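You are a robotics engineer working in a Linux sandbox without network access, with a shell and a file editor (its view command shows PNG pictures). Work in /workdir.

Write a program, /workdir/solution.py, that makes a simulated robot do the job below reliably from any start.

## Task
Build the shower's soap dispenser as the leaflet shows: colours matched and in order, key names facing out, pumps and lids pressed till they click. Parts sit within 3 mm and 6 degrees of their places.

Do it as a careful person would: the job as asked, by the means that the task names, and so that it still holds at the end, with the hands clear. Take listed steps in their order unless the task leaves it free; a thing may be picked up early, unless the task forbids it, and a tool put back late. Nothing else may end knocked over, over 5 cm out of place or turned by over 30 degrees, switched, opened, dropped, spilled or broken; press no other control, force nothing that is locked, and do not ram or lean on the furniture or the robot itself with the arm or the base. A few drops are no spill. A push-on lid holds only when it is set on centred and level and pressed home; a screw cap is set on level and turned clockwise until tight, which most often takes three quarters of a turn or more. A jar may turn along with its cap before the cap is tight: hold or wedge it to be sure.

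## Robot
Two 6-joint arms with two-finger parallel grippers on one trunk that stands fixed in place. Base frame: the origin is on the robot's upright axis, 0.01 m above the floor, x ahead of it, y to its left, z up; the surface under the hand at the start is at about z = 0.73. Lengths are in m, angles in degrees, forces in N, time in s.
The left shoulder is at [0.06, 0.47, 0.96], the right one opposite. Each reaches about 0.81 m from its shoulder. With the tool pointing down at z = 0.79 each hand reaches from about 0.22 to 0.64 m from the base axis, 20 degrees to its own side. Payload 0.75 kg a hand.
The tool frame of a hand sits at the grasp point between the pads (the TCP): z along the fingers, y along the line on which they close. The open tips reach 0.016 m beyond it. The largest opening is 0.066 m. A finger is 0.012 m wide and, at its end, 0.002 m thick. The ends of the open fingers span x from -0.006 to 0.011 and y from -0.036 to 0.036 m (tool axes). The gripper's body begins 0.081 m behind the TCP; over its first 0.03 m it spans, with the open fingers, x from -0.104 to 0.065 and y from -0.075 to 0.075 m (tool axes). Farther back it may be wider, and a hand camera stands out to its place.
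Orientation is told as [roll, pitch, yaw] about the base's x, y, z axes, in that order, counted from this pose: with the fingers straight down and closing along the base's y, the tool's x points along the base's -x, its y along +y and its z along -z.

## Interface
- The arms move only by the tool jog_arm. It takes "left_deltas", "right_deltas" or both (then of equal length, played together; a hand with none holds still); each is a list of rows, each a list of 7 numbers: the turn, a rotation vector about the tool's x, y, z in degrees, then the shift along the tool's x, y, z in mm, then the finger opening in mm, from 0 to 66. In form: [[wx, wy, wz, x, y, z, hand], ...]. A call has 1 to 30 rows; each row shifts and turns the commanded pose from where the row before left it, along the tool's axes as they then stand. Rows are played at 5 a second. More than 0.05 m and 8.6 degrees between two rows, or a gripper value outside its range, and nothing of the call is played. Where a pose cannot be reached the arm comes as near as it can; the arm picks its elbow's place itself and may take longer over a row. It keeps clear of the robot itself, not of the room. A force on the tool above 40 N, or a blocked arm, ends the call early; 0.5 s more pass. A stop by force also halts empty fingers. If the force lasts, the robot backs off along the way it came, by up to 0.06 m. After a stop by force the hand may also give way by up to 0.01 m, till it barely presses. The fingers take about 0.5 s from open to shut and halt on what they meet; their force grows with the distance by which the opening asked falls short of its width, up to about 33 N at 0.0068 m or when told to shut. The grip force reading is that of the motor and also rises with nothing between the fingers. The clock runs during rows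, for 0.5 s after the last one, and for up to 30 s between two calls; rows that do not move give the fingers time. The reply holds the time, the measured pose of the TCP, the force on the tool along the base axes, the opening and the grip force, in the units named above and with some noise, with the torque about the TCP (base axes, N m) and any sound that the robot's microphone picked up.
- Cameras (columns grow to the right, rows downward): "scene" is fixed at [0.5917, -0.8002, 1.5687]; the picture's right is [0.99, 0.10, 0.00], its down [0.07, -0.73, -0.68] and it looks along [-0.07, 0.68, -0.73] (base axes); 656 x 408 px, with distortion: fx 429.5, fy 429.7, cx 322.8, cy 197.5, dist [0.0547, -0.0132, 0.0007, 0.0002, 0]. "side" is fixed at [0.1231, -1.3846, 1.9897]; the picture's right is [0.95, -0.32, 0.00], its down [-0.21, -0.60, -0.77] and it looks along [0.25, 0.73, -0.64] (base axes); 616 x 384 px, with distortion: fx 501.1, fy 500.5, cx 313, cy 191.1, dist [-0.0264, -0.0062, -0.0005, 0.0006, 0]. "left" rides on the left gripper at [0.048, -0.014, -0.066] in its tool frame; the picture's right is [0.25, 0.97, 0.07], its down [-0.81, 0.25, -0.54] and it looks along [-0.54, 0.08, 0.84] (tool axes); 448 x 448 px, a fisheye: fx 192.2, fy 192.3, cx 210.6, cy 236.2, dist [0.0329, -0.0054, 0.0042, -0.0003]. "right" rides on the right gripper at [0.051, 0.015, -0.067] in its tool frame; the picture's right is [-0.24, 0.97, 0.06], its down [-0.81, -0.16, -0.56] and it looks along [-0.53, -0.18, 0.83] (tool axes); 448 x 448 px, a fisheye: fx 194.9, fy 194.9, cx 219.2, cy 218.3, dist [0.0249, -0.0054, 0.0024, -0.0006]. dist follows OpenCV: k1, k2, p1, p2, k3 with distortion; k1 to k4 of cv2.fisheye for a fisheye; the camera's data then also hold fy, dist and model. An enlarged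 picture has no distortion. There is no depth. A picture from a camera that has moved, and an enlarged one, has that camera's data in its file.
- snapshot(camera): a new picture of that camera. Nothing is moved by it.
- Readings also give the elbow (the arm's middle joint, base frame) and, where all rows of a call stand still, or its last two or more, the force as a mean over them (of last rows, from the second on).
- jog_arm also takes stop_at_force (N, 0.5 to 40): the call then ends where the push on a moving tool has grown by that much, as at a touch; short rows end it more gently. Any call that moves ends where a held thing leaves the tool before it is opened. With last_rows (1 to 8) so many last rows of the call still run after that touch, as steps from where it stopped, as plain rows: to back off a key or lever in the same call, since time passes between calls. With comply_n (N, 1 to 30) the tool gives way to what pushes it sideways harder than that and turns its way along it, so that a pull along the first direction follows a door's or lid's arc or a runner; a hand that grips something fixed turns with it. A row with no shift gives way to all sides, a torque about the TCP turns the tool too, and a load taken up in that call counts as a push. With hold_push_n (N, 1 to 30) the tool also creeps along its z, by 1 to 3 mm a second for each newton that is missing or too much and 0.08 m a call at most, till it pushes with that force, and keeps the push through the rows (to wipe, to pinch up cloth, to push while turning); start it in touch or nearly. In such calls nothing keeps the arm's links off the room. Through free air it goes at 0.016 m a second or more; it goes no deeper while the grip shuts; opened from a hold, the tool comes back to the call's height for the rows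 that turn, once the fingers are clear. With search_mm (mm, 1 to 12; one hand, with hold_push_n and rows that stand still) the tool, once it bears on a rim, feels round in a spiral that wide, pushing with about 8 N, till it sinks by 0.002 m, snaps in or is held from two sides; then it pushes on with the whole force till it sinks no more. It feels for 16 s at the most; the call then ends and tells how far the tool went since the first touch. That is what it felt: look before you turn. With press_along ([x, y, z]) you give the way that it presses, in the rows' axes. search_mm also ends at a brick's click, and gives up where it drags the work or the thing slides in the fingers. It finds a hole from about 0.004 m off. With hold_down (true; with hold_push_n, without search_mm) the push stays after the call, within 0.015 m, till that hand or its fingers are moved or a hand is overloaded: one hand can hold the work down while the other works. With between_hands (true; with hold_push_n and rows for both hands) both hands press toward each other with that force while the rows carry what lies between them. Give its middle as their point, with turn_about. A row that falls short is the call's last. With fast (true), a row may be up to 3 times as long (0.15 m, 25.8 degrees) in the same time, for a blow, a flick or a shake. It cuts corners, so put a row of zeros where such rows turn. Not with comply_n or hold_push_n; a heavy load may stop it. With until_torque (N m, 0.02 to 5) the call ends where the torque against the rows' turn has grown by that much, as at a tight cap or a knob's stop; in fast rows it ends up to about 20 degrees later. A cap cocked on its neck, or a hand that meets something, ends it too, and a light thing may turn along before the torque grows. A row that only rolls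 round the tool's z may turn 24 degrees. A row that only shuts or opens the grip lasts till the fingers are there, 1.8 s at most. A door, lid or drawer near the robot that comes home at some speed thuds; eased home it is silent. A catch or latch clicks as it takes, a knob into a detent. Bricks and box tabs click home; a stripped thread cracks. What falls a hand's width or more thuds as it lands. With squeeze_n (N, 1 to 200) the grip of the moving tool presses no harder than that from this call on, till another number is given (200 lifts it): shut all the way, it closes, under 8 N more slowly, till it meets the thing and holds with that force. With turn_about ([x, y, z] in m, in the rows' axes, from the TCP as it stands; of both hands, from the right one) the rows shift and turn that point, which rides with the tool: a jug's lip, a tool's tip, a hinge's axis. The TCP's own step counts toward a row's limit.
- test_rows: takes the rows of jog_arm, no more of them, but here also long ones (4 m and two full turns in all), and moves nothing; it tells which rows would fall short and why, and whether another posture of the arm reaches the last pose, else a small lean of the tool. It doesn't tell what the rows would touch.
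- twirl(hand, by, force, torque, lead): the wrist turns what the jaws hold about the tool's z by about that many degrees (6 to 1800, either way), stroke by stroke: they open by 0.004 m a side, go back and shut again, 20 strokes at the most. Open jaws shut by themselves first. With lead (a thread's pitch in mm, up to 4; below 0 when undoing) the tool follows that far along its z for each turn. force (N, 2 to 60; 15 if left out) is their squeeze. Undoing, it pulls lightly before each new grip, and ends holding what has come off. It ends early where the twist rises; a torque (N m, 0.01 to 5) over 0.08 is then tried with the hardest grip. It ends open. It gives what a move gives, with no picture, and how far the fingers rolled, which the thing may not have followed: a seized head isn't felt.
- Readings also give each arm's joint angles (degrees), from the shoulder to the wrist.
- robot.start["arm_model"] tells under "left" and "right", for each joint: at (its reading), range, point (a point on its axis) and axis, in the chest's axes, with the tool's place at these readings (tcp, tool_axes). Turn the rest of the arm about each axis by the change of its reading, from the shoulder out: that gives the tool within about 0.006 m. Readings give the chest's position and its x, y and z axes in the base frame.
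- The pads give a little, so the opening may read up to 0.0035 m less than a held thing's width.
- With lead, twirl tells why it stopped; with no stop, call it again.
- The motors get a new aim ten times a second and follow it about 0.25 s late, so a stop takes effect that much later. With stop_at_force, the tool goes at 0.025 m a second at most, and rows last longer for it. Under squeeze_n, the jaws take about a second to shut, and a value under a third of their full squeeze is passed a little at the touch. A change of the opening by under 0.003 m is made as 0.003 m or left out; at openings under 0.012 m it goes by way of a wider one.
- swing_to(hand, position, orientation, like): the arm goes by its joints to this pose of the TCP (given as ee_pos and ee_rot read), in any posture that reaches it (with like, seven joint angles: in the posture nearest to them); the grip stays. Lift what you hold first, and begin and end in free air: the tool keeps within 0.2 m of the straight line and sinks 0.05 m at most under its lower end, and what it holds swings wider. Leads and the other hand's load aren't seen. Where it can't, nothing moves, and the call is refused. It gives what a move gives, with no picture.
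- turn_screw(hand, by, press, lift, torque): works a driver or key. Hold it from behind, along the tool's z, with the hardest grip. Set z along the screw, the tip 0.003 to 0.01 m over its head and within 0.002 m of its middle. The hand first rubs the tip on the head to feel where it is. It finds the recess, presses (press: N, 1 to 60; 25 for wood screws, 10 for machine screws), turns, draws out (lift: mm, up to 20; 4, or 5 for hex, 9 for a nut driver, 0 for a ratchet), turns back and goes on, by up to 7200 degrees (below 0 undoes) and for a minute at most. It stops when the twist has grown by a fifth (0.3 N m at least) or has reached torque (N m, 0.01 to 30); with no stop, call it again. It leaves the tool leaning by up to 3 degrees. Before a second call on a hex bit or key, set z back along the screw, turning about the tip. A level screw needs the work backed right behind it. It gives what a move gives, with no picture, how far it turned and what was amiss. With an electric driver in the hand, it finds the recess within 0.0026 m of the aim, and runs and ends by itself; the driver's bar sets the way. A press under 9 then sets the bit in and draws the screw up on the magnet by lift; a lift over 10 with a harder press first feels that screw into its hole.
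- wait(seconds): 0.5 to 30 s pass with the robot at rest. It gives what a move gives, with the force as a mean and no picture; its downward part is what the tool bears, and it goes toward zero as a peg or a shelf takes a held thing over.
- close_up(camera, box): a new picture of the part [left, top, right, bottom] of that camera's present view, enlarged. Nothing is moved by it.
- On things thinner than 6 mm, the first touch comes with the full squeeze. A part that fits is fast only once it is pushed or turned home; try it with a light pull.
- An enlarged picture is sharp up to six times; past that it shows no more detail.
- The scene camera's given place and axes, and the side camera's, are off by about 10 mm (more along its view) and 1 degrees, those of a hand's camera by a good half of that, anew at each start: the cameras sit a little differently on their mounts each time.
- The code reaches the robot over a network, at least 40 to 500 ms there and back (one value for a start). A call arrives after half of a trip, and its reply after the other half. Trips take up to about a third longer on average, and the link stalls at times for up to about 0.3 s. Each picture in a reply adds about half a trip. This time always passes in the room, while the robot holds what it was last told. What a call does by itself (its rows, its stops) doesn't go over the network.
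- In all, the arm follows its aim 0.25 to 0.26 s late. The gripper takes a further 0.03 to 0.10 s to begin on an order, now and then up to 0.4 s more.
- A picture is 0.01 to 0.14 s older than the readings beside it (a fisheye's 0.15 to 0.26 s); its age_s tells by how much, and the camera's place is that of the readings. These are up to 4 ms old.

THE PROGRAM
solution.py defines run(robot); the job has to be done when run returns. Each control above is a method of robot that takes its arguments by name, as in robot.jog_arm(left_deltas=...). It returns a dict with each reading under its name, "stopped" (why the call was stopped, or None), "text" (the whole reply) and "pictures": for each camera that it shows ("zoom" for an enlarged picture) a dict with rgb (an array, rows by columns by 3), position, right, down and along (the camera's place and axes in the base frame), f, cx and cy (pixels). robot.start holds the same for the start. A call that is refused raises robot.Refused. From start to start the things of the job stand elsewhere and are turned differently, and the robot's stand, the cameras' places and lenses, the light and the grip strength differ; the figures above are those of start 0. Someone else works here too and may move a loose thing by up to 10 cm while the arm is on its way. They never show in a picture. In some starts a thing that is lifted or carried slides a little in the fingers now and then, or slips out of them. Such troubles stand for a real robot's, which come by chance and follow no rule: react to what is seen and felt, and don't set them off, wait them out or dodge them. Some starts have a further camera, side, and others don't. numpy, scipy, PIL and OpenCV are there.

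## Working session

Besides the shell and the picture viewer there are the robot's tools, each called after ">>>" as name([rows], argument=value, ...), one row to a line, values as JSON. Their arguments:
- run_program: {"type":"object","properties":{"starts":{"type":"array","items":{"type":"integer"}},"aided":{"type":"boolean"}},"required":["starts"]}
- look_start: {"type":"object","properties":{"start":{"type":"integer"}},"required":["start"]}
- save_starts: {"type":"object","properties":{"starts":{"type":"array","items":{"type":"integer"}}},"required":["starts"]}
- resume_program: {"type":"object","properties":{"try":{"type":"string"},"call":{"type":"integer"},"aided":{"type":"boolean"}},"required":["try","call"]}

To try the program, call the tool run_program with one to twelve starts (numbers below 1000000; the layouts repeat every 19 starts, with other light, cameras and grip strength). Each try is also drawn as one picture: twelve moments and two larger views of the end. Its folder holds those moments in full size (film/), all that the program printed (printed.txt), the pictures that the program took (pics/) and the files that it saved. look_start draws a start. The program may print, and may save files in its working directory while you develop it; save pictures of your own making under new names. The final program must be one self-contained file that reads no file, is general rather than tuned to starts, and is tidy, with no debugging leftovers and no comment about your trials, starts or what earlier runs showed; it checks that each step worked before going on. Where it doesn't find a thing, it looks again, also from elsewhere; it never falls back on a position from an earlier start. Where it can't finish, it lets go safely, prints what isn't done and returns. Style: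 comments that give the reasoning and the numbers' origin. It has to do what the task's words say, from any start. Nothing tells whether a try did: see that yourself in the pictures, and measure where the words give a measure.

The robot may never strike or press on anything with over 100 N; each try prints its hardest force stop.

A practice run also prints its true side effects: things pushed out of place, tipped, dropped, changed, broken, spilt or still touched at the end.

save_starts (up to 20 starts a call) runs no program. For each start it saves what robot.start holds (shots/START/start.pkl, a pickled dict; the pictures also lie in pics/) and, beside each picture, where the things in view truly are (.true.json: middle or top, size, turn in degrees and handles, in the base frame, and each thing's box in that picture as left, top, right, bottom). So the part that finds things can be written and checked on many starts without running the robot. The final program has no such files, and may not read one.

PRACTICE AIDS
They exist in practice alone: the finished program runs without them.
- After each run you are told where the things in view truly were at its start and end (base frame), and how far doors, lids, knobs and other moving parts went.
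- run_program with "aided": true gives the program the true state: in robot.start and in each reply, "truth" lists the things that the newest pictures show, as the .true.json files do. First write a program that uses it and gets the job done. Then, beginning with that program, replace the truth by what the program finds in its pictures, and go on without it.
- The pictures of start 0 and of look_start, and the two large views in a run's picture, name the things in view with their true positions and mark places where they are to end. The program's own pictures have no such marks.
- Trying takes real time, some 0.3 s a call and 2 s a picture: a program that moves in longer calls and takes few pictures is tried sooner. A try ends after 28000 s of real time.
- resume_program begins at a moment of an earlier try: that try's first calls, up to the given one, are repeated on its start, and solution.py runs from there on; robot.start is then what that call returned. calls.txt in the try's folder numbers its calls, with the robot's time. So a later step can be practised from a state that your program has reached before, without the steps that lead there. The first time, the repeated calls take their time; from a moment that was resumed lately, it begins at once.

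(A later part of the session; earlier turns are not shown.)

```bash
cd /workdir && cat src/a_geom.py src/b_shape.py src/c_view.py src/d_parts.py
```

```text
import contextlib
import dataclasses
import functools
import itertools

import cv2
import numpy as np
from scipy.sparse.csgraph import dijkstra
from scipy.spatial import KDTree
from scipy.spatial.distance import cdist
from scipy.spatial.transform import Rotation

MM = 0.001
DEG = np.pi / 180
EX, EY, EZ = np.eye(3)


class Trouble(Exception):
    """A step did not work; the text tells what was seen or felt."""


# ---------------------------------------------------------------- geometry
# A pose is a 4 x 4 matrix. Most of these functions also take stacks of poses.

def turn(vector):
    """Rotation matrix of a rotation vector (radians)."""
    return cv2.Rodrigues(np.array(vector, float))[0]


def turn_vector(matrix):
    return Rotation.from_matrix(matrix[..., :3, :3]).as_rotvec()


def frame(rotation=np.eye(3), place=(0, 0, 0)):
    pose = np.eye(4)
    pose[:3, :3], pose[:3, 3] = rotation, place
    return pose


def shift(places):
    poses = np.tile(np.eye(4), np.shape(places)[:-1] + (1, 1))
    poses[..., :3, 3] = places
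    return poses


def rise(heights):
    return shift(np.multiply.outer(heights, EZ))


def spin(axis, angles):
    x, y, z = axis
    cross = np.array([[0, -z, y, 0], [z, 0, -x, 0], [-y, x, 0, 0], [0, 0, 0, 0]])
    angles = np.asarray(angles)[..., None, None]
    return np.eye(4) + np.sin(angles) * cross + (1 - np.cos(angles)) * (cross @ cross)


def inverse(poses):
    return np.linalg.inv(poses)


def carry(poses, points):
    """Points of a pose's own frame, in the frame that the pose is given in."""
    if np.ndim(points) == 1:
        return poses[..., :3, :3] @ points + poses[..., :3, 3]
    return points @ np.swapaxes(poses[..., :3, :3], -1, -2) + poses[..., None, :3, 3]


def norm(vectors):
    return np.sqrt(np.einsum("...i,...i", vectors, vectors))


def unit(vectors):
    return vectors / (norm(vectors)[..., None] + 1e-12)


def difference(start, end):
    """Turn and shift that lead from one pose to another, in the axes of the first."""
    step = inverse(start) @ end
    return np.concatenate([turn_vector(step), step[..., :3, 3]], axis=-1)


def lattice(reach, step, first=EX, second=EY):
    """Offsets on a square grid in a plane, up to reach from its middle."""
    steps = np.arange(-int(reach / step), int(reach / step) + 1) * step
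    offsets = (steps[:, None, None] * first + steps[:, None] * second).reshape(-1, 3)
    return offsets[norm(offsets) <= reach]


class Shape:
    """A rigid thing as edges (to find it in pictures) and solids (to hide and to hit); built in mm."""

    def __init__(self, spacing=3):
        self.spacing = spacing
        self.points, self.tangents = np.zeros((0, 3)), np.zeros((0, 3))
        self.flanks = np.zeros((0, 5))      # x, y, z, radius, slope: outline points of turned parts
        self.fillets = np.zeros((0, 10))    # point, two face normals, radius: rounded box edges
        self.cones = np.zeros((0, 6))       # x, y, lower radius and z, upper radius and z
        self.boxes = np.zeros((0, 2, 3))    # lower and upper corner

    def steps(self, length):
        count = max(1, int(round(length / self.spacing)))
        return ((np.arange(count) + 0.5) / count)[:, None]

    def add_edge(self, points, tangents):
        self.points = np.vstack([self.points, points * MM])
        self.tangents = np.vstack([self.tangents, np.broadcast_to(tangents, points.shape)])

    def line(self, *corners):
        corners = np.array(corners, float)
        for a, b in zip(corners, corners[1:]):
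            self.add_edge(a + self.steps(norm(b - a)) * (b - a), unit(b - a))
        return self

    def rings(self, *rings, x=0, y=0):
        for radius, z in rings:
            angle = 2 * np.pi * self.steps(max(2 * np.pi * radius, 16 * self.spacing))
            outward = np.cos(angle) * EX + np.sin(angle) * EY
            self.add_edge(radius * outward + (x, y, z), np.cross(EZ, outward))
        return self

    def cone(self, low, high, x=0, y=0, outline=True):
        (r0, z0), (r1, z1) = low, high
        self.cones = np.vstack([self.cones, np.array([x, y, r0, z0, r1, z1]) * MM])
        if outline:
            flank = np.array([x, y, z0, r0, 0]) + self.steps(1.5 * (z1 - z0)) * [0, 0, z1 - z0, r1 - r0, 0]
            self.flanks = np.vstack([self.flanks, flank * MM + [0, 0, 0, 0, (r1 - r0) / (z1 - z0)]])
        return self

    def box(self, low, high, fillet=None):
        corners = np.array([low, high], float)
        inset = 0.3 * (fillet or 0) * np.array([[1], [-1]])     # keeps the solid inside its rounded edges
        self.boxes = np.vstack([self.boxes, (corners + inset)[None] * MM])
        if fillet is not None:
            middle, half = corners.mean(0), (corners[1] - corners[0]) / 2 - fillet
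            for axis, p, q in itertools.product(range(3), (-1, 1), (-1, 1)):
                along, a, b = np.roll(np.eye(3), -axis, 0) * [[1], [p], [q]]
                points = middle + half * (a + b + (2 * self.steps(2 * half[axis]) - 1) * along)
                rest = np.tile(np.r_[a, b, fillet * MM], (len(points), 1))
                self.fillets = np.vstack([self.fillets, np.hstack([points * MM, rest])])
        return self

    def scaled(self, factor):
        shape = Shape()
        shape.points, shape.cones, shape.boxes = self.points * factor, self.cones * factor, self.boxes * factor
        shape.tangents, shape.flanks = self.tangents, self.flanks * ([factor] * 4 + [1])
        shape.fillets = self.fillets * ([factor] * 3 + [1] * 6 + [factor])
        return shape

    def bounds(self):
        """Lower and upper corner of the box round all solids."""
        x, y, r0, z0, r1, z1 = self.cones.T
        r = np.maximum(r0, r1)
        corners = np.vstack([self.boxes.reshape(-1, 3), np.c_[x - r, y - r, z0], np.c_[x + r, y + r, z1]])
        return np.array([corners.min(0), corners.max(0)])

    def rim(self):
        """Points on all its edges."""
        centre, a, b, radius = np.split(self.fillets, [3, 6, 9], axis=1)
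        return np.vstack([self.points, centre + radius * a, centre + radius * b])

    def edges(self, eye):
        """Points on the edges and outlines, their directions, and which of them show from eye."""
        centre, radius, slope = self.flanks[:, :3], self.flanks[:, 3:4], self.flanks[:, 4:]
        to_eye = eye - centre
        cosine = (radius + slope * to_eye[:, 2:]) / (norm(to_eye[:, :2])[:, None] + 1e-9)
        points, tangents, shown = [self.points], [self.tangents], [np.ones(len(self.points), bool)]
        for side in (-1, 1):
            angle = np.arctan2(to_eye[:, 1:2], to_eye[:, :1]) + side * np.arccos(np.clip(cosine, -1, 1))
            outward = np.cos(angle) * EX + np.sin(angle) * EY
            points.append(centre + radius * outward)
            tangents.append(unit(EZ + slope * outward))
            shown.append(abs(cosine[:, 0]) < 0.95)
        centre, a, b, radius = np.split(self.fillets, [3, 6, 9], axis=1)
        facing_a, facing_b = (((eye - centre) * n).sum(1, keepdims=True) for n in (a, b))
        points.append(centre + radius * unit(a * abs(facing_b) + b * abs(facing_a)))
        tangents.append(np.cross(a, b))
        shown.append((facing_a * facing_b)[:, 0] < 0)
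        points = np.vstack(points)
        return points, np.vstack(tangents), np.concatenate(shown) & ~self.hides(eye, points, -0.3 * MM)

    def hides(self, eye, points, grow):
        """Whether a solid, grown on all sides, lies between eye and each point."""
        ray = (points - eye)[:, None] + 1e-12
        hidden = np.zeros(len(points), bool)
        if len(self.boxes):
            a, b = (self.boxes[:, 0] - grow - eye) / ray, (self.boxes[:, 1] + grow - eye) / ray
            hidden |= (np.minimum(a, b).max(2).clip(0) < np.maximum(a, b).min(2).clip(None, 1)).any(1)
        if len(self.cones):
            x, y, r0, z0, r1, z1 = self.cones.T
            dx, dy, dz = np.moveaxis(ray, 2, 0)
            a, b = (z0 - grow - eye[2]) / dz, (z1 + grow - eye[2]) / dz
            near, far = np.minimum(a, b).clip(0), np.maximum(a, b).clip(None, 1)
            slope = (r1 - r0) / (z1 - z0)
            x, y, r, dr = eye[0] - x, eye[1] - y, r0 + grow + slope * (eye[2] - z0), slope * dz
            deepest = (-(x * dx + y * dy - r * dr) / (dx * dx + dy * dy - dr * dr + 1e-15)).clip(near, far)
            for t in (near, far, deepest):
                hidden |= ((near < far) & (np.hypot(x + t * dx, y + t * dy) < r + t * dr)).any(1)
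        return hidden

    def distance(self, points):
        """Distance of points from the solids; below zero inside."""
        points = points[..., None, :]
        nearest = np.full(points.shape[:-2], np.inf)
        if len(self.boxes):
            gap = np.maximum(self.boxes[:, 0] - points, points - self.boxes[:, 1])
            nearest = (norm(gap.clip(0)) + gap.max(-1).clip(None, 0)).min(-1)
        if len(self.cones):
            x, y, r0, z0, r1, z1 = self.cones.T
            out = np.hypot(points[..., 0] - x, points[..., 1] - y) - np.maximum(r0, r1)
            over = np.maximum(z0 - points[..., 2], points[..., 2] - z1)
            gap = np.hypot(out.clip(0), over.clip(0)) + np.maximum(out, over).clip(None, 0)
            nearest = np.minimum(nearest, gap.min(-1))
        return nearest


def fill(low, high, radius=np.inf):
    """Balls (x, y, z, radius) that fill a box; a quarter too large, so that they reach into its corners."""
    low, high = np.array([low, high], float)
    radius = min(radius, *(high - low) / 2)
    rows = [np.linspace(a + radius, b - radius, int(np.ceil((b - a - 2.1 * radius) / (1.6 * radius))) + 1)
            for a, b in zip(low, high)]
    return np.array(list(itertools.product(*rows, [1.25 * radius])))


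def carry_balls(poses, balls):
    centres = carry(poses, balls[:, :3])
    return np.concatenate([centres, np.broadcast_to(balls[:, 3:], centres.shape[:-1] + (1,))], axis=-1)


def behind_balls(eye, points, balls):
    """For each point: whether one of the balls lies between eye and it."""
    centres, hidden = balls[:, :3] - eye, []
    least = np.sqrt((norm(centres) ** 2 - balls[:, 3] ** 2).clip(0))
    for rays in np.array_split(points - eye, len(points) // 1000 + 1):
        along = unit(rays) @ centres.T
        hidden.append(((along > least) & (along < norm(rays)[:, None])).any(1))
    return np.concatenate(hidden)


class Unknown:
    """A pose that is to be found: what was believed beforehand, how far off that may be, and its best value."""

    def __init__(self, pose, degrees, millimetres, size=0):
        self.prior, self.pose, self.offset = pose, pose, np.zeros(7)
        self.allow(degrees, millimetres, size)

    def allow(self, degrees, millimetres, size=0):
        self.spread = np.r_[np.ones(3) * degrees * DEG, np.ones(3) * millimetres * MM, size]

    def move(self, step):
        self.offset = self.offset + step
        self.pose = self.prior @ frame(turn(self.offset[:3]) * (1 + self.offset[6]), self.offset[3:6])


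def product(chain):
    """The pose at the end of a chain of poses and Unknowns."""
    return functools.reduce(np.matmul, [getattr(link, "pose", link) for link in chain], np.eye(4))


class Thing:
    """A shape at a place: in the room, or in the tool frame of the arm that holds it."""

    def __init__(self, shape, pose, degrees=0, millimetres=0):
        self.shape, self.holder = shape, None
        self.believe(pose, degrees, millimetres)

    def believe(self, pose, degrees=0, millimetres=0, size=0, about=None):
        """Take this as its pose; the spreads hold in the frame `about`, by default upright at its middle."""
        about = shift(carry(pose, self.shape.bounds.mean(0))) if about is None else about
        self.place, self.rest = Unknown(about, degrees, millimetres, size), inverse(about) @ pose

    @property
    def chain(self):
        return (self.holder.chain if self.holder else []) + [self.place, self.rest]

    @property
    def pose(self):
        return product(self.chain)

    @property
    def middle(self):
        return carry(self.pose, self.shape.bounds.mean(0))

    @property
    def radius(self):
        return norm(np.ptp(self.shape.bounds, axis=0)) / 2

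    def corners(self, margin=0.0):
        return carry(self.pose, np.array(list(itertools.product(*(self.shape.bounds + [[-margin], [margin]]).T))))

    def hull(self, margin):
        """Points that lie a margin round it."""
        return carry(self.pose, (self.shape.rim[::2, None] + margin * np.r_[np.eye(3), -np.eye(3)]).reshape(-1, 3))


# ---------------------------------------------------------------- pictures

class View:
    """One picture with its lens; chain leads from the room to the camera, and balls stand for the robot."""

    def __init__(self, picture, camera=None, chain=None, balls=np.zeros((0, 4))):
        self.rgb = np.ascontiguousarray(picture["rgb"])
        self.size = np.array(self.rgb.shape[1::-1])
        self.focal = np.array([picture["f"], picture.get("fy", picture["f"])], float)
        self.centre = np.array([picture["cx"], picture["cy"]], float)
        self.fisheye = picture.get("model") == "fisheye"
        self.dist = np.r_[picture.get("dist", []), np.zeros(5)][:5]
        axes = np.column_stack([picture[name] for name in ("right", "down", "along")])
        self.chain = chain or [frame(turn(turn_vector(axes)), picture["position"])]
        self.camera, self.balls = camera, balls

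    @property
    def pose(self):
        return product(self.chain)

    @property
    def eye(self):
        return self.pose[:3, 3]

    def project(self, points):
        """Pixels of points that are given in the camera's frame."""
        xy, z = points[..., :2], points[..., 2:]
        if self.fisheye:
            radius = norm(xy)[..., None] + 1e-12
            angle = np.arctan2(radius, z)
            xy = xy / radius * angle * np.polyval(np.r_[self.dist[3::-1], 1], angle.clip(0, 1.5) ** 2)
        else:
            k1, k2, p1, p2, k3 = self.dist
            xy = xy / z.clip(1e-6)
            r2 = (xy ** 2).sum(-1, keepdims=True).clip(0, 2)
            xy = xy * (np.polyval([k3, k2, k1, 1], r2) + 2 * xy.clip(-2, 2) @ [[p2], [p1]]) + r2 * [p2, p1]
        return xy * self.focal + self.centre

    def pixels(self, points):
        return self.project(carry(inverse(self.pose), points))

    def inside(self, pixels, border=2):
        inside = ((pixels >= border) & (pixels <= self.size - 1 - border)).all(-1)
        # A fisheye's image circle ends 1.14 focal lengths from its centre.
        return inside & (norm((pixels - self.centre) / self.focal) < 1.1) if self.fisheye else inside

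    def box_round(self, points):
        """The box whose enlargement just holds the points, at seven times at most; None if none is in view."""
        points = carry(inverse(self.pose), points[self.inside(self.pixels(points))])
        if not len(points):
            return None
        flat = points[:, :2] / points[:, 2:]
< truncated lines 350-365 >
...          local = inverse(thing.pose)
                shown[near] = ~thing.shape.hides(carry(local, eye), carry(local, points[near]), 0.7 * MM)
        return shown

    @functools.lru_cache(maxsize=30)
    def edge_maps(self, level):
        """How clearly an edge runs near each pixel of the picture halved `level` times, for eight directions."""
        image, stride = self.rgb.astype(np.float32), 2 ** min(level, 2)
        for _ in range(level - 2):
            image = cv2.pyrDown(image)
        gx, gy = (cv2.Scharr(cv2.GaussianBlur(image, (0, 0), 0.7), -1, *axis) / 32 for axis in ((1, 0), (0, 1)))
        normals = spin(EZ, np.arange(8) * np.pi / 8)[:, :2, 0].tolist()
        maps = np.dstack([edge_score(gx * nx + gy * ny, gx * ny - gy * nx) for nx, ny in normals])
        maps = cv2.GaussianBlur(cv2.dilate(maps, np.ones((stride | 1,) * 2)), (0, 0), 0.2 + 0.35 * stride)
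        return np.pad(np.uint8(255 * maps[stride:-stride:stride, stride:-stride:stride]), ((1, 1), (1, 1), (0, 0)))

    @functools.lru_cache(maxsize=8)
    def smooth(self):
        return cv2.GaussianBlur(self.rgb.astype(np.float32), (0, 0), 0.7)


def edge_score(across, along):
    """0..1 for an edge with these colour gradients; half at 4 grey levels a pixel, which is above the grain."""
    strength = np.sqrt(np.maximum((norm(across) ** 2 - 4 * norm(along) ** 2) / 3 - 1, 0))
    return strength / (strength + 4)


class Sighting:
    """A thing in a view: ties the poses in both chains to the edges that the picture shows."""

    def __init__(self, view, thing, others=()):
        self.view, self.shape, self.chain = view, thing.shape, thing.chain
        self.others = [other for other in others if other is not thing]
        self.outline()

    def in_camera(self):
        return inverse(self.view.pose) @ product(self.chain)

    def outline(self):
        """Choose the model's edge points that should show, with their pixels and normals."""
        pose = self.in_camera()
        eye = inverse(pose)[:3, 3]
        points, tangents, facing = self.shape.edges(eye)
        points, tangents = points[facing], tangents[facing]
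        pixels = self.view.project(carry(pose, points))
        step = self.view.project(carry(pose, points + tangents * MM)) - pixels
        per_mm = self.view.focal[0] * MM / norm(points - eye)
        shown = (norm(step) > 0.25 * per_mm) & self.view.shows(carry(product(self.chain), points), self.others)
        self.points, self.pixels, self.share = points[shown], pixels[shown], shown.sum() / max(len(shown), 1)
        self.normals = unit(step[shown]) @ [[0, 1], [-1, 0]]
        # An edge is found to 0.4 pixels, and the models are true to 0.2 mm.
        self.noise, self.detail = np.hypot(0.4, 0.2 * per_mm[shown]), (per_mm[shown] / 2).clip(0, 1)

    def flow(self):
        """How each point's pixel moves with the room's x, y and z."""
        points = carry(product(self.chain), self.points)[:, None] + 1e-5 * np.eye(4, 3)
        pixels = self.view.pixels(points.reshape(-1, 3)).reshape(-1, 4, 2)
        return (pixels[:, :3] - pixels[:, 3:]) / 1e-5

    def sweep(self, offsets, step):
        """How many of the points would lie on an edge, with the thing shifted by each offset (step apart)."""
        if not len(self.points):
            return np.zeros(len(offsets))
        flow = self.flow()
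        level = int(np.clip(np.log2(norm(flow).max(1).mean() * step) + 0.3, 0, 4))
        maps = self.view.edge_maps(level)
        pixels = np.round((self.pixels[:, None] + offsets @ flow) / 2 ** level).astype(int)
        directions = np.round(np.arctan2(*self.normals.T[::-1]) * 8 / np.pi).astype(int) % 8
        return maps[pixels[..., 1].clip(0, maps.shape[0] - 1), pixels[..., 0].clip(0, maps.shape[1] - 1),
                    directions[:, None]].sum(0) / 255

    def search(self, reach):
        """Collect the picture's edges along each point's normal."""
        self.outline()
        self.offsets, self.scores = np.zeros((2, len(self.points), 1))
        if len(self.points):
            steps = np.arange(-int(reach) - 2, int(reach) + 3)
            track = self.pixels[:, None] + steps[:, None] * self.normals[:, None]
            sideways = self.normals[:, None] @ [[0, 1], [-1, 0]]
            left, middle, right = (cv2.remap(self.view.smooth(), np.float32(track + side * sideways), None,
                                             cv2.INTER_CUBIC, borderMode=cv2.BORDER_REPLICATE) for side in (-1, 0, 1))
            levels = (left + middle + right) / 3
            across = (levels[:, 2:] - levels[:, :-2]) / 2
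            score, height = edge_score(across, cv2.blur(right - left, (3, 1))[:, 1:-1] / 2), norm(across)
            before, peak, after = height[:, :-2], height[:, 1:-1], height[:, 2:]
            self.scores = score[:, 1:-1] * (peak > before) * (peak >= after)
            self.offsets = steps[2:-2] + ((after - before) / (2 * (2 * peak - before - after).clip(1e-6))).clip(-1, 1)

    def misfit(self, slack):
        """Each point's distance in pixels from its likeliest edge, and that match's weight."""
        moved = self.view.project(carry(self.in_camera(), self.points)) - self.pixels
        errors = (moved * self.normals).sum(1)[:, None] - self.offsets
        weights = self.scores * np.exp(-0.5 * (errors / np.maximum(slack, 2 * self.noise)[:, None]) ** 2)
        best = np.arange(len(errors)), weights.argmax(1)
        return errors[best], weights[best]

    def slopes(self, free):
        """How each point's error changes with each free pose: with its turn, shift and size, per spread."""
        points, pull = carry(product(self.chain), self.points), (self.flow() * self.normals[:, None]).sum(2)
        slopes = {}
        for sign, chain in ((1, self.chain), (-1, self.view.chain)):
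            for i, link in enumerate(chain):
                if isinstance(link, Unknown) and link in free:
                    pose = product(chain[:i]) @ link.prior @ shift(link.offset[3:6])
                    lever, local = carry(inverse(pose), points), sign * pull @ pose[:3, :3]
                    slope = np.c_[np.cross(lever, local), local, (lever * local).sum(1)] * link.spread
                    slopes[link] = slopes.get(link, 0) + slope
        return slopes


def fit(sightings, free, slacks=(5, 2.5, 0)):
    """Move the free poses till the models' edges lie on the pictures'; slacks are the pixels of play in each round."""
    slots = {unknown: np.arange(7 * i, 7 * i + 7) for i, unknown in enumerate(dict.fromkeys(free))}
    for slack in slacks if slots else ():
        for sighting in sightings:
            sighting.search(2.5 * slack + 4)
        for _ in range(4):
            matrix = np.eye(7 * len(slots))
            vector = np.concatenate([unknown.offset / (unknown.spread + 1e-12) for unknown in slots])
            for sighting in sightings:
                slopes = len(sighting.points) and sighting.slopes(slots)
                if slopes:
                    errors, weights = sighting.misfit(slack)
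                    # Neighbouring points err alike, so six of them count as one.
                    weights = weights / sighting.noise ** 2 / 6
                    slot, slope = np.concatenate([slots[u] for u in slopes]), np.hstack(list(slopes.values()))
                    matrix[np.ix_(slot, slot)] += slope.T * weights @ slope
                    vector[slot] += slope.T @ (weights * errors)
            step = -np.linalg.solve(matrix, vector)
            for unknown, slot in slots.items():
                unknown.move(step[slot] * unknown.spread)


def quality(sightings):
    """Share of the expected edge points that lie on an edge. Coarse views count less; few points prove little."""
    return sum((s.misfit(0)[1] > 0.2) @ s.detail for s in sightings) / (sum(s.detail.sum() for s in sightings) + 10)


def sweep(views, shape, poses, offsets, step, others=()):
    """For each of the poses, its best shifted copy with a score; the best first."""
    found = []
    for pose in poses:
        sightings = [Sighting(view, Thing(shape, pose), others) for view in views]
        scores = sum(s.sweep(offsets, step) for s in sightings) / (sum(len(s.points) for s in sightings) + 20)
        found.append((scores.max(), shift(offsets[scores.argmax()]) @ pose))
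    return sorted(found, key=lambda entry: -entry[0])


# ---------------------------------------------------------------- the dispenser's parts
# Sizes in mm, measured in enlarged pictures. All parts share one scale, which is found at the start.
# Each part's frame is under its middle as it sits in the dispenser: x to the right, y to the back, z up.
DECK, PITCH = 49.6, 76.26


def base_shape():
    shape = Shape(5).box((-138, -59.1, 0), (138, 43, 5.7), 1.9).box((-128.8, 28.5, 5.7), (128.8, 34.2, 69), 1.9)
    shape.box((-128.8, -51.9, 35.2), (128.8, 28.5, DECK)).box((-128.8, -33, 5.7), (128.8, 28.5, 37))
    shape.line((-128.8, 28.5, DECK), (-128.8, -51.9, DECK), (128.8, -51.9, DECK), (128.8, 28.5, DECK))
    shape.line((-128.8, -51.9, 35.2), (128.8, -51.9, 35.2))
    for x in (-PITCH, 0, PITCH):
        slot = [(x - 19.2, -46.4, DECK), (x + 19.2, -46.4, DECK), (x + 19.2, -30.7, DECK), (x - 19.2, -30.7, DECK)]
        shape.rings((12.5, DECK), x=x).line(*slot, slot[0])
    for x in (-120.1, 120.1):
        shape.cone((6.5, DECK), (6.5, 182.2), x=x).cone((3.75, 182.2), (3.75, 198.3), x=x)
        shape.cone((3.75, 198.3), (2.3, 201.3), x=x).rings((6.5, 182.2), (2.3, 201.3), x=x)
    return shape


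def leaflet_shape():
    """The card, upright and facing -y; the solid takes in the flap that props it."""
    shape = Shape(12).box((-207, 0.5, 0), (207, 250, 298))
    return shape.line((-207, 0, 0), (207, 0, 0), (207, 0, 298), (-207, 0, 298), (-207, 0, 0))


def turned(spacing, *sections):
    """A turned part from its sections, each a run of (radius, z) corners."""
    shape = Shape(spacing)
    for section in sections:
        for low, high in zip(section, section[1:]):
            shape.cone(low, high)
    return shape


def part_shapes():
    pump = turned(2.5, [(11.1, 0), (12.4, 1.3), (12.4, 17)], [(19.05, 17), (19.05, 37.1), (18.2, 38)],
                  [(13.3, 38), (13.3, 49.5)])
    pump.rings((11.1, 0), (12.4, 1.3), (12.4, 17), (19.05, 17), (19.05, 22.7), (19.05, 26.6), (19.05, 37.1),
               (18.2, 38), (13.3, 38), (13.3, 49.5), (8.9, 49.5))
    valve = turned(2, [(7.4, 0), (7.4, 9.3)], [(11.6, 9.3), (11.6, 11.2)], [(6.5, 11.2), (6.5, 22), (4.8, 24.7)])
    valve.rings((7.3, 0), (11.6, 9.3), (11.6, 11.2), (6.5, 11.2), (4.8, 24.7))
    key = Shape(2.5).box((-23.8, -9.55, 9.8), (23.8, 9.55, 37.8), 2.85).box((-19.15, -7.3, 0), (19.15, 7.3, 11), 0)
    tank = turned(4, [(24.8, 0), (24.8, 90.6)])
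    tank.rings((13.6, 0), (22.4, 90.6), *[(24.8, z) for z in (0, 11.4, 32.1, 51.2, 70.3, 90.6)])
    strainer = turned(3, [(17.1, 0), (20.4, 21)], [(24.3, 21), (24.3, 23.85)], [(6.1, 23.85), (6.1, 35.3), (5.1, 36.7)])
    strainer.rings((17.1, 0), (24.3, 21), (24.3, 23.85), (19.4, 23.85), (6.1, 35.3), (5.1, 36.7))
    lid = turned(3, [(27.9, 0), (27.9, 27.7), (26.8, 28.8)]).rings((25.2, 0), (27.9, 0), (27.9, 27.7), (26.8, 28.8))
    bar = Shape(5).box((-108, -9.7, 0), (108, 9.7, 13.4), 0.7)
    for x in (-120.1, 120.1):
        bar.cone((12.9, 0), (12.9, 13.4), x=x).rings((12.9, 0), (12.9, 13.4), (4.5, 0), (4.5, 13.4), x=x)
    return dict(pump=pump, valve=valve, key=key, tank=tank, strainer=strainer, lid=lid, bar=bar)


SOAPS = ("green", "orange", "purple")


@dataclasses.dataclass(eq=False)
class Kind:
    name: str
    colours: tuple
    on: str             # what carries it
    seat: tuple         # y and z of its place on the base
    entry: float        # how far above its place it meets the narrow part of its seat
    clear: float        # how far above its place it is free of its seat
    holds: list         # where to grip: height, width, axis of closing, and how far short of the fingertips
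    tumbles: tuple      # the turns about its x, in degrees, in which it can lie on a table; the usual one first
    repeats: int = 10   # the turn about its z, in degrees, that leaves it the same
    press: tuple = ()   # where the fingertips push it till it clicks, given like a hold
    flange: float = 0   # the top of a flange that the pads must not catch when they grip above it

    @property
    def round(self):
        return self.repeats < 180


# In the order of the leaflet's steps.
KINDS = (
    Kind("pump", ("grey",), "base", (0, 33.1), 17, 17, [(29, 38.1, EY, 8), (24.75, 49.5, EZ, 13)], (90, 0, 180),
         press=(38, 26.6, EY, -3)),
    Kind("valve", ("blue",), "pump", (0, 73.3), 9.3, 9.3, [(20, 13, EY, 5.5), (10.25, 23.2, EY, 5)], (0, 66, 118),
         flange=11.2),
    Kind("key", SOAPS, "base", (-38.55, 40), 9.6, 9.6, [(26, 18.9, EY, 11), (26, 47.6, EX, 11)], (0, 90, 180, 270), 360),
    Kind("tank", SOAPS, "pump", (0, 71.4), 11.5, 26, [(68, 49.6, EY, 14)], (0, 90)),
    Kind("strainer", ("grey",), "tank", (0, 140.7), 10, 21, [(31.7, 12.2, EY, 5), (11, 37.6, EY, 6)], (0, 71, 146)),
    Kind("lid", SOAPS, "tank", (0, 152), 12.5, 25, [(17, 55.8, EY, 12)], (0, 90, 180), press=(28.8, 34, EY, -4)),
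    Kind("bar", ("grey",), "base", (0, 182.2), 19, 19, [(9, 19.4, EY, 4)], (0, 90), 180))


class Part(Thing):
    flaw = 0.0      # above zero while it is held in a grip that only serves for carrying

    def __init__(self, kind, colour, shape, pose):
        super().__init__(shape, pose)
        self.kind, self.colour, self.seated, self.views = kind, colour, False, []

    @property
    def turnable(self):
        """Whether a turn about the upright would show."""
        return not self.kind.round or abs(self.pose[2, 2]) < 0.98

    @property
    def slide(self):
        """How far it can slide down between the fingers and still be held."""
        return min(self.radius / 2, 0.03)

    @property
    def wobble(self):
        """Degrees by which it may turn against the pads; flat faces lie fast on them."""
        return 2.5 if self.kind.round else 0.5

    def believe_held(self, pose):
        """Take this as its pose in the tool frame; most easily it swings about the line on which the fingers close."""
        self.believe(pose, (self.wobble, 5, self.wobble), 2, about=shift(TIP))

    def __str__(self):
        return f"{self.colour} {self.kind.name}"


def resting_poses(kind, shape, tumbles, step):
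    """The part lying with its middle over a table's origin, in these tumbles and turned in steps of degrees."""
    poses = []
    for tumble in tumbles:
        pose = spin(EX, tumble * DEG) @ shift(-shape.bounds.mean(0))
        outermost = shape.points if kind.round else np.array(list(itertools.product(*shape.bounds.T)))
        yaws = np.arange(0, 360 if tumble % 180 else 1 if kind.round else 180, step)    # till its outline repeats
        poses.extend(spin(EZ, yaws * DEG) @ rise(-carry(pose, outermost)[:, 2].min()) @ pose)
    return np.array(poses)
```

```bash
cd /workdir && cat src/e_kin.py src/f_arm.py src/g_room.py
```

```text
# ---------------------------------------------------------------- the arms' geometry
# Waist, shoulder, elbow, forearm roll, wrist, tool roll: each joint's axis and the link that follows
# it along z, from robot.start["arm_model"]. Shoulder and elbow read CRANK off these straight links.
AXES = (EZ, EY, EY, EZ, EY, EZ)
LINKS = (0, 0.30586, 0.3, 0, 0, 0.19975)
CRANK = np.array([0, 11.23, -11.23, 0, 0, 0]) * DEG
UPPER_ENDS = np.array([174.9, 69.9, 177.9, 174.9, 125.9, 174.9]) * DEG + CRANK


def link_poses(joints):
    """The pose of each link's far end, seen from the shoulder; the last one is the tool's."""
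    poses = [np.eye(4)]
    for axis, length, angles in zip(AXES, LINKS, np.moveaxis(joints, -1, 0)):
        poses.append(poses[-1] @ spin(axis, angles) @ frame(place=EZ * length))
    return poses[1:]


def joints_for(tools):
    """Joint angles for tool poses, with the elbow up; out of reach the elbow comes out straight."""
    _, upper, fore, _, _, hand = LINKS
    x, y, z = np.moveaxis(carry(tools, -hand * EZ), -1, 0)
    elbow = np.arccos(np.clip((x * x + y * y + z * z - upper ** 2 - fore ** 2) / (2 * upper * fore), -1, 1))
    waist = np.arctan2(y, x)
    shoulder = np.arctan2(np.hypot(x, y), z) - np.arctan2(fore * np.sin(elbow), upper + fore * np.cos(elbow))
    rest = spin(EY, -shoulder - elbow) @ spin(EZ, -waist) @ tools
    return np.stack([waist, shoulder, elbow, np.arctan2(rest[..., 1, 2], rest[..., 0, 2]),
                     np.arccos(rest[..., 2, 2].clip(-1, 1)), np.arctan2(rest[..., 2, 1], -rest[..., 2, 0])], axis=-1)


def jacobian(joints, point=np.zeros(3)):
    """How the tool turns (rows 0 to 2) and a point of it moves (rows 3 to 5) with each joint."""
    poses = link_poses(joints)
    axes = [pose[:3, :3] @ axis for pose, axis in zip(poses, AXES)]
    pivots = [np.zeros(3)] + [pose[:3, 3] for pose in poses[:-1]]
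    return np.hstack([axes, np.cross(axes, carry(poses[-1], point) - pivots)]).T


def finger_balls():
    """A finger: a triangle that tapers to its tip; y counts from the gripping face (mm, from outlines)."""
    stations = np.array([(-81, -20, 20, 8, 28), (-50, -25, 26, 8, 27), (-20, -16, 18, 4, 19), (0, -9, 13, 0, 9),
                         (16, -3, 8, 0, 3)])
    balls = []
    for z in (-72, -58, -45, -32, -21, -12, -5, 1, 6, 9.5, 12.5, 14.5):
        left, right, inner, outer = (np.interp(z, stations[:, 0], column) for column in stations.T[1:])
        half = (outer - inner) / 2
        balls.append(fill((left, inner, z - half), (right, outer, z + half)))
    return np.vstack(balls) * MM


FINGER = finger_balls()
# Rail, motor, the block on top of the hand with its bracket, and the wrist, in the tool frame (mm).
HAND = np.vstack([fill((-40, -76, -108), (33, 76, -80)), fill((-40, -26, -150), (28, 26, -104)),
                  fill((-114, -23, -139), (-64, 23, -94), 14), fill((-70, -16, -137), (-36, 16, -108)),
                  fill((-28, -28, -228), (28, 28, -135))]) * MM
LIMB = fill((-32, -32, -330), (32, 32, 0)) * MM
TIP = np.array([2.5, 0, 16]) * MM       # the middle between the fingertips
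PAD_CORNERS = np.array([(-9, 0, 0), (13, 0, 0), (-3, 0, 16), (8, 0, 16)]) * MM
WIDEST = 66 * MM
PADS = 1.6 * MM                         # a grip reads this much under the width of what it holds


# ---------------------------------------------------------------- moving an arm

FINGERS_DOWN = np.diag([-1.0, 1, -1])
STIFFNESS = np.array([43, 215, 205, 78, 90, 10])        # N m per radian that a joint is held off its aim
HOVER = 45 * MM                                         # the hand comes down and leaves straight over this height


def play(joints):
    """How far each joint's aim lies from the joint against sag, and how much farther against friction.

    Both were measured by moving the joints to and fro; they grow with the weight (N m) that they bear.
    """
    elbow = 3.75 * np.sin(joints[1] + joints[2])
    shoulder = elbow + 5.9 * np.sin(joints[1])
    sag = np.array([0, -0.2 - 0.145 * shoulder, -0.2 * elbow, 0, 0.13, 0])
    friction = np.array([0.27, 0.25 + 0.07 * shoulder, 0.5, 0.17, 0.16, 0.2])
    return sag * DEG, friction * DEG


def lifted(tools, heights):
    """The tool raised by these heights; where the fingers lean, they first slide off the part along its faces."""
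    closing = tools[..., :3, 1]
    aside = -closing * [1, 1, 0] * closing[..., 2:]
    return np.array([shift(height * EZ + min(height, 15 * MM) * aside) @ tools for height in heights])


class Arm:
    """One arm with its camera. Joints and poses are the true ones: the readings with their errors taken out."""

    def __init__(self, robot, side):
        self.robot, self.side, self.heard = robot, side, ""
        self.mirror = np.array([-1, 1, 1, -1, 1, -1] if side == "left" else [1] * 6)
        self.shoulder = shift(np.add(robot.start["arm_model"][side]["point"][1], robot.start["chest position"]).round(3))
        self.read(robot.start)
        # The readings' errors stay the same through a start: the arm's stand, the joints' zeros and the
        # camera's mount. What these leave unexplained at one place is the drift.
        self.stand = Unknown(self.shoulder, 1, 4)
        self.zeros = [Unknown(np.eye(4), axis * 3, 0) for axis in AXES]
        told = inverse(self.shoulder @ link_poses(self.reading)[-1]) @ View(robot.start["pictures"][side]).pose
        self.mount = Unknown(told, 0.5, 4)
        self.forget_drift()
        self.aim = self.reading         # the joints that were last commanded
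        self.leaning = np.zeros(6)      # the way that each joint last moved
        self.trim = np.zeros(6)         # what play() was last seen to miss
        self.opening, self.held, self.picked_at = WIDEST, None, None

    def forget_drift(self, likely=np.eye(4)):
        self.drift = Unknown(likely, 0.15, 0.7)

    def read(self, reply):
        """Take in a reply. Joints read to 0.1 degrees only, so the finer tool position refines them."""
        def value(name):
            return np.array(reply[f"{self.side}_{name}"], float)
        joints = np.delete(value("joint angles"), 2) * self.mirror * DEG + CRANK
        tool = self.shoulder @ link_poses(joints)[-1]
        axes = Rotation.from_euler("xyz", value("ee_rot") * DEG).as_matrix() @ FINGERS_DOWN
        error = np.r_[turn_vector(axes @ tool[:3, :3].T), value("ee_pos") - tool[:3, 3], np.zeros(6)]
        noise = np.array([0.04 * DEG] * 3 + [0.1 * MM] * 3 + [0.04 * DEG] * 6)
        slopes = np.vstack([jacobian(joints), np.eye(6)])
        self.reading = joints + np.linalg.lstsq(slopes / noise[:, None], error / noise, rcond=None)[0]
        self.width, self.force, self.text = float(value("grip_width")), value("wrist_force"), reply["text"]
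        self.heard += "".join(line for line in self.text.splitlines() if line.startswith("heard"))
        [print("TEXT", line) for line in self.text.splitlines() if line and not line.startswith(("left", "right", "chest", "clock", "stops so far"))]  #DEV

    @property
    def offsets(self):
        return np.array([zero.offset[:3] @ axis for zero, axis in zip(self.zeros, AXES)])

    @property
    def joints(self):
        return self.reading + self.offsets

    @property
    def chain(self):
        links = zip(map(spin, AXES, self.reading), self.zeros, rise(LINKS))
        return [self.stand, *itertools.chain(*links), self.drift]

    @property
    def tool(self):
        return self.tool_at(self.joints)

    def tool_at(self, joints):
        return self.stand.pose @ link_poses(joints)[-1] @ self.drift.pose

    def solve(self, tools):
        return joints_for(inverse(self.stand.pose) @ tools @ inverse(self.drift.pose))

    def margin(self, joints):
        """Degrees left to the joints' ends, where a straight elbow or wrist (they steer badly) counts as an end."""
        low, high = np.array([[-110, -60, 12, -170, 10, -170], [110, 81.2, 150, 170, 123, 170]])
        readings = (joints - self.offsets) / DEG
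        return np.minimum(readings - low, high - readings).min(-1)

    def balls(self, joints, opening, load=None, camera=True):
        """The arm as balls in the room; load is a shape with its pose in the tool frame."""
        finger = FINGER + [0, opening / 2, 0, 0]
        hand = [finger, finger * [1, -1, 1, 1], HAND]
        if camera:      # a box behind the lens, on a stalk from the rail
            front, back = carry_balls(self.mount.pose, np.array([(0, 0, -9, 16), (0, 0, -20, 20)]) * MM)
            hand += [front, np.linspace(back, [30 * MM, back[1] / 2, -90 * MM, 14 * MM], 3)]
        if load:
            hand.append(carry_balls(load[1], fill(*load[0].bounds)))
        poses = self.stand.pose @ link_poses(joints)
        parts = zip(poses[[5, 2, 1]], (np.vstack(hand), LIMB, LIMB))
        return np.concatenate([carry_balls(pose, balls) for pose, balls in parts], axis=-2)

    @property
    def load(self):
        return self.held and (self.held.shape, product(self.held.chain[-2:]))

    def command(self, aims, **options):
        """Play one row for each of these aims."""
        while True:
            poses = link_poses(np.array([self.aim, *aims]))[-1]
            steps = difference(poses[:-1], poses[1:]) / np.repeat([DEG, MM], 3)
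            long = np.flatnonzero((norm(steps[:, :3]) > 8.4) | (norm(steps[:, 3:]) > 49))     # the limits of a row
            if not len(long):
                break
            aims = np.insert(aims, long, (np.array([self.aim, *aims])[long] + np.array(aims)[long]) / 2, axis=0)
        rows = np.c_[steps, np.full(len(steps), self.opening / MM)].round(4).tolist()
        for first in range(0, len(rows), 30):
            reply = self.robot.jog_arm(**{f"{self.side}_deltas": rows[first:first + 30]}, **options)
            self.read(reply)
            self.aim = aims[:first + 30][-1]
            if reply["stopped"] or "out of reach" in self.text:
                self.aim = self.reading + play(self.reading)[0]
                self.fix_aim()
                raise Trouble(f"the {self.side} arm was stopped: {reply['stopped'] or 'out of reach'}")

    def fix_aim(self):
        """Rows count from the commanded pose, which no reading tells; a swing on the spot sets it."""
        aim = self.reading + play(self.reading)[0]
        tool = self.shoulder @ link_poses(aim)[-1]
        angles = Rotation.from_matrix(tool[:3, :3] @ FINGERS_DOWN).as_euler("xyz") / DEG
        like = np.insert((aim - CRANK) * self.mirror / DEG, 2, 0)
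        with contextlib.suppress(self.robot.Refused):
            self.read(self.robot.swing_to(hand=self.side, position=tool[:3, 3].tolist(), orientation=angles.tolist(),
                                          like=like.tolist()))
            self.aim, self.leaning, self.trim = aim, np.zeros(6), np.zeros(6)

    def aim_for(self, joints):
        sag, friction = play(joints)
        return np.minimum(joints - self.offsets + sag + self.leaning * friction + self.trim, UPPER_ENDS)

    def follow(self, path, free=True):
        """Move through these joints, a row each, with each joint led by its friction.

        In free air, what the arm then misses its goal by is made up for in the next move.
        """
        aims, last = [], self.joints
        for joints in path:
            moving = abs(joints - last) > 0.02 * DEG
            self.leaning = np.where(moving, np.sign(joints - last), self.leaning)
            if not aims:
                aims.append(self.aim_for(last))
            aims.append(self.aim_for(joints))
            last = np.where(moving, joints, last)
        self.command(aims + aims[-1:])      # the still row lets the fisheye's late picture catch up
        if free:
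            self.trim = (self.trim + 0.4 * (path[-1] - self.joints)).clip(-1.5 * DEG, 1.5 * DEG)

    def line(self, tool, step=8 * MM, free=True):
        """Move the tool straight to a pose nearby, by step a row."""
        start = self.tool
        way = difference(start, tool)
        count = int(max(norm(way[3:]) / step, norm(way[:3]) / (3 * DEG))) + 1
        shares = np.arange(1, count + 1) / count
        path = self.solve(np.array([start @ frame(turn(way[:3] * share), way[3:] * share) for share in shares]))
        if self.margin(path).min() < -5 or abs(np.diff([self.joints, *path], axis=0)).max() > 20 * DEG:
            raise Trouble(f"the {self.side} arm cannot go straight on from here")
        self.follow(path, free)

    def reach(self, tool, within, point=np.zeros(3)):
        """Move straight to a pose and correct till a point of the tool is that near it, or twice that in height.

        The robot follows a commanded turn only to about 0.3 degrees, so that much of it is left alone.
        """
        if norm(difference(self.tool, tool) / np.repeat([3 * DEG, 6 * MM], 3)) > 1:
            self.line(tool)
        for _ in range(6):
            if norm(self.force) > 20:       # the joints' friction alone reads less than that
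                self.grip(self.opening)
                self.lift()
                raise Trouble(f"the {self.side} hand has met something")
            now = self.tool
            miss, twist = carry(tool, point) - carry(now, point), turn_vector(tool @ inverse(now))
            if norm(miss * [1, 1, 0.5]) < within and norm(twist) < 0.8 * DEG:
                return
            twist *= max(0.0, 1 - 0.3 * DEG / (norm(twist) + 1e-9))
            self.follow([self.solve(frame(turn(twist), carry(tool, point)) @ shift(-carry(now, point)) @ now)])

    def lift(self):
        """Raise the hand clear of where it has gripped or set down, as far as the arm reaches."""
        path = self.solve(lifted(self.tool, np.linspace(0, HOVER, 7)))
        self.follow(path[:1 + np.cumprod(self.margin(path[1:]) > -5).sum()])

    def grip(self, opening):
        """Move the fingers, with the joints' aims slack so that the jolt does not set them sliding."""
        self.leaning, self.trim = np.zeros(6), np.zeros(6)
        self.opening = float(np.clip(opening, 0, WIDEST))
        self.command([self.aim_for(self.joints)] * 5)


# ---------------------------------------------------------------- what is where

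TALLEST = 0.11      # a tank standing on the table, with 2 cm to spare


class Room:
    """The robot's knowledge of its surroundings, with the means to look at them and to move among them."""

    def __init__(self, robot):
        self.robot, self.random = robot, np.random.default_rng(0)
        self.arms = {side: Arm(robot, side) for side in ("left", "right")}
        self.fixed = {name: Unknown(View(picture).pose, 1, 12)
                      for name, picture in robot.start["pictures"].items() if name not in self.arms}
        self.base, self.leaflet, self.order, self.parts, self.lost = None, None, None, [], []
        self.table, self.scale, self.shapes, self.casts = 0.74, 1.0, {}, {}
        self.failed = []        # tool poses in which a grip did not work
        self.platform = Thing(Shape().box((-300, -650, 790), (185, 650, 836)), np.eye(4))
        # Till the table is surveyed, the arms keep above the dispenser's posts and short of the leaflet.
        self.fence = Thing(Shape().box((200, -900, 700), (900, 900, 960)).box((740, -900, 700), (900, 900, 1050)),
                           np.eye(4))

    @property
    def things(self):
        return [thing for thing in (self.base, self.leaflet, self.platform, *self.parts) if thing]

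    @property
    def loose(self):
        return [part for part in self.parts if not part.seated]

    def but(self, thing):
        return [other for other in self.things if other is not thing]

    def lacking(self, colour):
        """The kinds of this colour that have not been found, once for each piece."""
        kinds = [kind for kind in KINDS if colour in kind.colours]
        kinds = [kind for kind in kinds for _ in range(1 if kind.name == "bar" else 3 // len(kind.colours))]
        for part in self.parts:
            if part.colour == colour:
                kinds.remove(part.kind)
        return kinds

    def other(self, arm):
        return next(other for other in self.arms.values() if other is not arm)

    # -------- looking

    def lens(self, camera, picture=None):
        """The camera's view as it stands now; without a new picture it only serves to tell what would show."""
        balls = np.vstack([arm.balls(arm.joints, arm.width, camera=side != camera) for side, arm in self.arms.items()])
        if camera in self.arms:
            chain = self.arms[camera].chain + [self.arms[camera].mount]
        else:
            chain = [self.fixed[camera], Unknown(np.eye(4), 0.03, 0.1)]
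        return View(picture or self.robot.start["pictures"][camera], camera, chain, balls + [0, 0, 0, 1.5 * MM])

    def take(self, camera, points=None):
        """A new picture, enlarged round those of the points that lie in it."""
        box = points is not None and self.lens(camera).box_round(points)
        if box:
            return self.lens(camera, self.robot.close_up(camera=camera, box=box)["pictures"]["zoom"])
        return self.lens(camera, self.robot.snapshot(camera=camera)["pictures"][camera])

    def take_all(self):
        return [self.take(camera) for camera in [*self.arms, *self.fixed]]

    def sightings(self, views, things):
        sightings = [Sighting(view, thing, self.things) for view in views for thing in things]
        return [sighting for sighting in sightings if len(sighting.points) > 5]

    # -------- moving

    def clearance(self, balls, ignore=(), most=0.04, table=True):
        """The gap between each set of balls and the table or the nearest thing, up to `most`."""
        centres, radii = balls[..., :3].reshape(-1, 3), balls[..., 3].ravel()
        gaps = np.minimum(centres[:, 2] - table * self.table - radii, most)
        for thing in self.things + [self.fence]:
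            if not thing.holder and thing not in ignore:
                corners = thing.corners(most)
                near = np.flatnonzero(centres[:, 2] - radii < corners[:, 2].max())
                for axis in (1, 0):
                    outside = abs(centres[near, axis] - corners[:, axis].mean()) - np.ptp(corners[:, axis]) / 2
                    near = near[outside < radii[near]]
                distances = thing.shape.distance(carry(inverse(thing.pose), centres[near]))
                gaps[near] = np.minimum(gaps[near], distances - radii[near])
        return gaps.reshape(balls.shape[:-1]).min(-1, initial=most)

    def gaps(self, arm, joints):
        """The clearance of an arm as it is now, with what it holds, in each of these postures."""
        balls = arm.balls(joints, max(arm.width, arm.opening), arm.load)
        other = self.other(arm)
        mine, theirs = balls[:, ::3], other.balls(other.joints, WIDEST)[::3]
        apart = KDTree(theirs[:, :3]).query(mine[..., :3], distance_upper_bound=0.15)[0].min(1)
        from_own_stand = norm((arm.tool_at(joints) - arm.shoulder)[:, :2, 3])
        return np.min([self.clearance(balls), apart - 0.1, from_own_stand - 0.15], axis=0)

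    def leg(self, arm, start, end, needed):
        """Rows from one posture straight to another, shorter where the room is tight; None if it is blocked."""
        sweeps = norm(np.diff(arm.balls(np.linspace(start, end, 5), arm.width, arm.load)[..., :3], axis=0))
        length = sweeps.max(1).sum()
        for spacing in (40 * MM, 8 * MM):
            postures = np.linspace(start, end, int(length / spacing) + 3)
            gaps = self.gaps(arm, postures)
            if (gaps < needed(postures)).any():
                return None
        # The joints lag unequally, which bends the way by up to half a row's length.
        change = abs(end - start)
        rows = np.maximum(length / gaps.clip(6 * MM, 35 * MM), change.sum() / (7 * DEG)) / (len(postures) - 1)
        rows = np.r_[0, np.cumsum(np.maximum(rows[1:], rows[:-1]))]
        shares = np.interp(np.linspace(0, rows[-1], int(rows[-1]) + 2)[1:], rows, np.linspace(0, 1, len(rows)))
        return start + shares[:, None] * (end - start)

    def route(self, arm, ends, room):
        """Rows between two postures that keep `room` from all things, but for the way out of and into tight ends."""
        end_gaps, end_places = self.gaps(arm, ends), arm.tool_at(ends)[:, :3, 3]
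        # The hand does not dip on its way, and a load stays over the table, where it can be found if it slips out.
        least = np.minimum(end_places.min(0) - 0.02, [0.3 if arm.held else -1, -1, self.table + TALLEST])

        def needed(postures):
            places = arm.tool_at(postures)[:, :3, 3]
            gaps = np.minimum(room, (end_gaps - 1.5 * MM + cdist(places, end_places) * room / 0.15).min(1))
            return np.where((places > least).all(1), gaps, np.inf)

        rows = self.leg(arm, *ends, needed)
        if rows is not None:
            return list(rows)
        # Stopovers: postures between the ends, drawn up and back and jumbled, and straight above the ends.
        between = ends[0] + self.random.uniform(-0.3, 1.3, (160, 1)).clip(0, 1) * (ends[1] - ends[0])
        jumble = self.random.normal([0, -22, 5, 0, 0, 0], [12, 15, 20, 20, 20, 20], (160, 6)) * DEG
        above = arm.solve(rise([[0.02], [0.04], [0.08], [0.12], [0.18]]) @ arm.tool_at(ends)).reshape(-1, 6)
        stops = np.vstack([above, between + jumble * self.random.uniform(0.1, 1.5, (160, 1))])
        stops = np.vstack([ends, stops[(arm.margin(stops) > 0) & (self.gaps(arm, stops) > needed(stops))]])
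        levers = stops * [0.5, 0.5, 0.4, 0.15, 0.2, 0.1]       # about how far each joint swings the hand
        lengths, legs = cdist(levers, levers) + 0.02, {}
        while len(legs) < 400:
            before = dijkstra(lengths, indices=1, return_predecessors=True)[1]
            if before[0] < 0:
                break
            here, rows = 0, []
            while here != 1:
                pair = here, before[here]
                if pair not in legs:
                    legs[pair] = self.leg(arm, *stops[list(pair)], needed)
                if legs[pair] is None:
                    lengths[pair] = lengths[pair[::-1]] = np.inf
                    break
                here = pair[1]
                rows.extend(legs[pair])
            else:
                return rows
        return None

    def raised(self, arm, joints, least=0.0):
        """The posture straight above this one in which the hand, with its load, passes over any loose part."""
        balls = arm.balls(joints, WIDEST, arm.load)
        height = max(least, self.table + TALLEST - (balls[:, 2] - balls[:, 3]).min())
        postures = np.vstack([arm.solve(rise(np.linspace(height, 0, 7)[:-1]) @ arm.tool_at(joints)), joints])
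        margins, gaps = arm.margin(postures), self.gaps(arm, postures)
        return postures[((margins >= min(margins[-1], 0)) & (gaps >= min(gaps[-1], 0.02))).argmax()]

    def travel(self, arm, goal):
        """Go round all known things to a posture: up, across and down, since loose parts may have been moved."""
        stops, rows = np.array([arm.joints, self.raised(arm, arm.joints), self.raised(arm, goal), goal]), []
        for ends in (stops[:2], stops[1:3], stops[2:]):
            way = next(filter(None, (self.route(arm, ends, room * MM) for room in (25, 15, 8))), None)
            if not way:
                raise Trouble(f"there is no free way for the {arm.side} arm")
            rows += way
        arm.forget_drift()
        arm.fix_aim()
        arm.follow(rows)

    def park(self, arm):
        """Draw the arm back out of the other's way, to where it hides least of the table from the fixed cameras."""
        inward = -np.sign(arm.shoulder[1, 3])
        goals = np.array([[25 * inward, -30, 100, 0, 60, 0], [45 * inward, -30, 100, 0, 60, 0],
                          [25 * inward, -45, 130, 0, 50, 0]]) * DEG
        spots = lattice(0.2, 0.04) * [1, 2, 0] + [0.5, 0.15, 0.8]
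        hidden = [sum(behind_balls(camera.prior[:3, 3], spots, balls).mean() for camera in self.fixed.values())
                  for balls in arm.balls(goals, WIDEST)]
        if abs(arm.joints - goals).max(1).min() > 8 * DEG:
            self.travel(arm, goals[np.argmin(np.add(hidden, [0, 0.05, 0.1]))])

    def park_both(self):
        for arm in self.arms.values():
            self.park(arm)

    def viewpoints(self, arm, target, nearest, farthest):
        """Free postures in which the arm's camera sees the target past the fingers."""
        count = 4000
        slant = spin(EZ, self.random.uniform(0, 2 * np.pi, count)) @ spin(EY, self.random.uniform(115, 180, count) * DEG)
        roll = spin(EZ, self.random.uniform(0, 2 * np.pi, count))
        back = rise(-self.random.uniform(nearest, farthest, count))
        # The fingers hide the picture's lower half, so the target goes 25 degrees above its centre.
        postures = arm.solve(shift(target) @ slant @ roll @ back @ spin(EX, -25 * DEG) @ inverse(arm.mount.pose))
        postures = postures[(arm.margin(postures) > 8) & (abs(postures[:, [3, 5]]).max(1) < 110 * DEG)][:300]
        return postures[self.gaps(arm, postures) > 0.03] if len(postures) else postures

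    def look_from_best(self, arm, points, distances, merit, balls=np.zeros((0, 4))):
        """Bring a hand's camera to where it sees most of the points; merit rates the directions to it from them."""
        postures = self.viewpoints(arm, points.mean(0), *distances)
        if len(postures):
            cameras = arm.tool_at(postures) @ arm.mount.pose
            things, picture = [thing for thing in self.things if not thing.holder], self.robot.start["pictures"][arm.side]
            shares = np.array([View(picture, arm.side, [pose], balls).shows(points, things).mean() for pose in cameras])
            rays = cameras[:, :3, 3] - points.mean(0)
            merits = shares * merit(unit(rays)) / np.sqrt(norm(rays)) - 0.1 * norm(postures[:, [3, 5]])
            self.travel(arm, postures[merits.argmax()])
```

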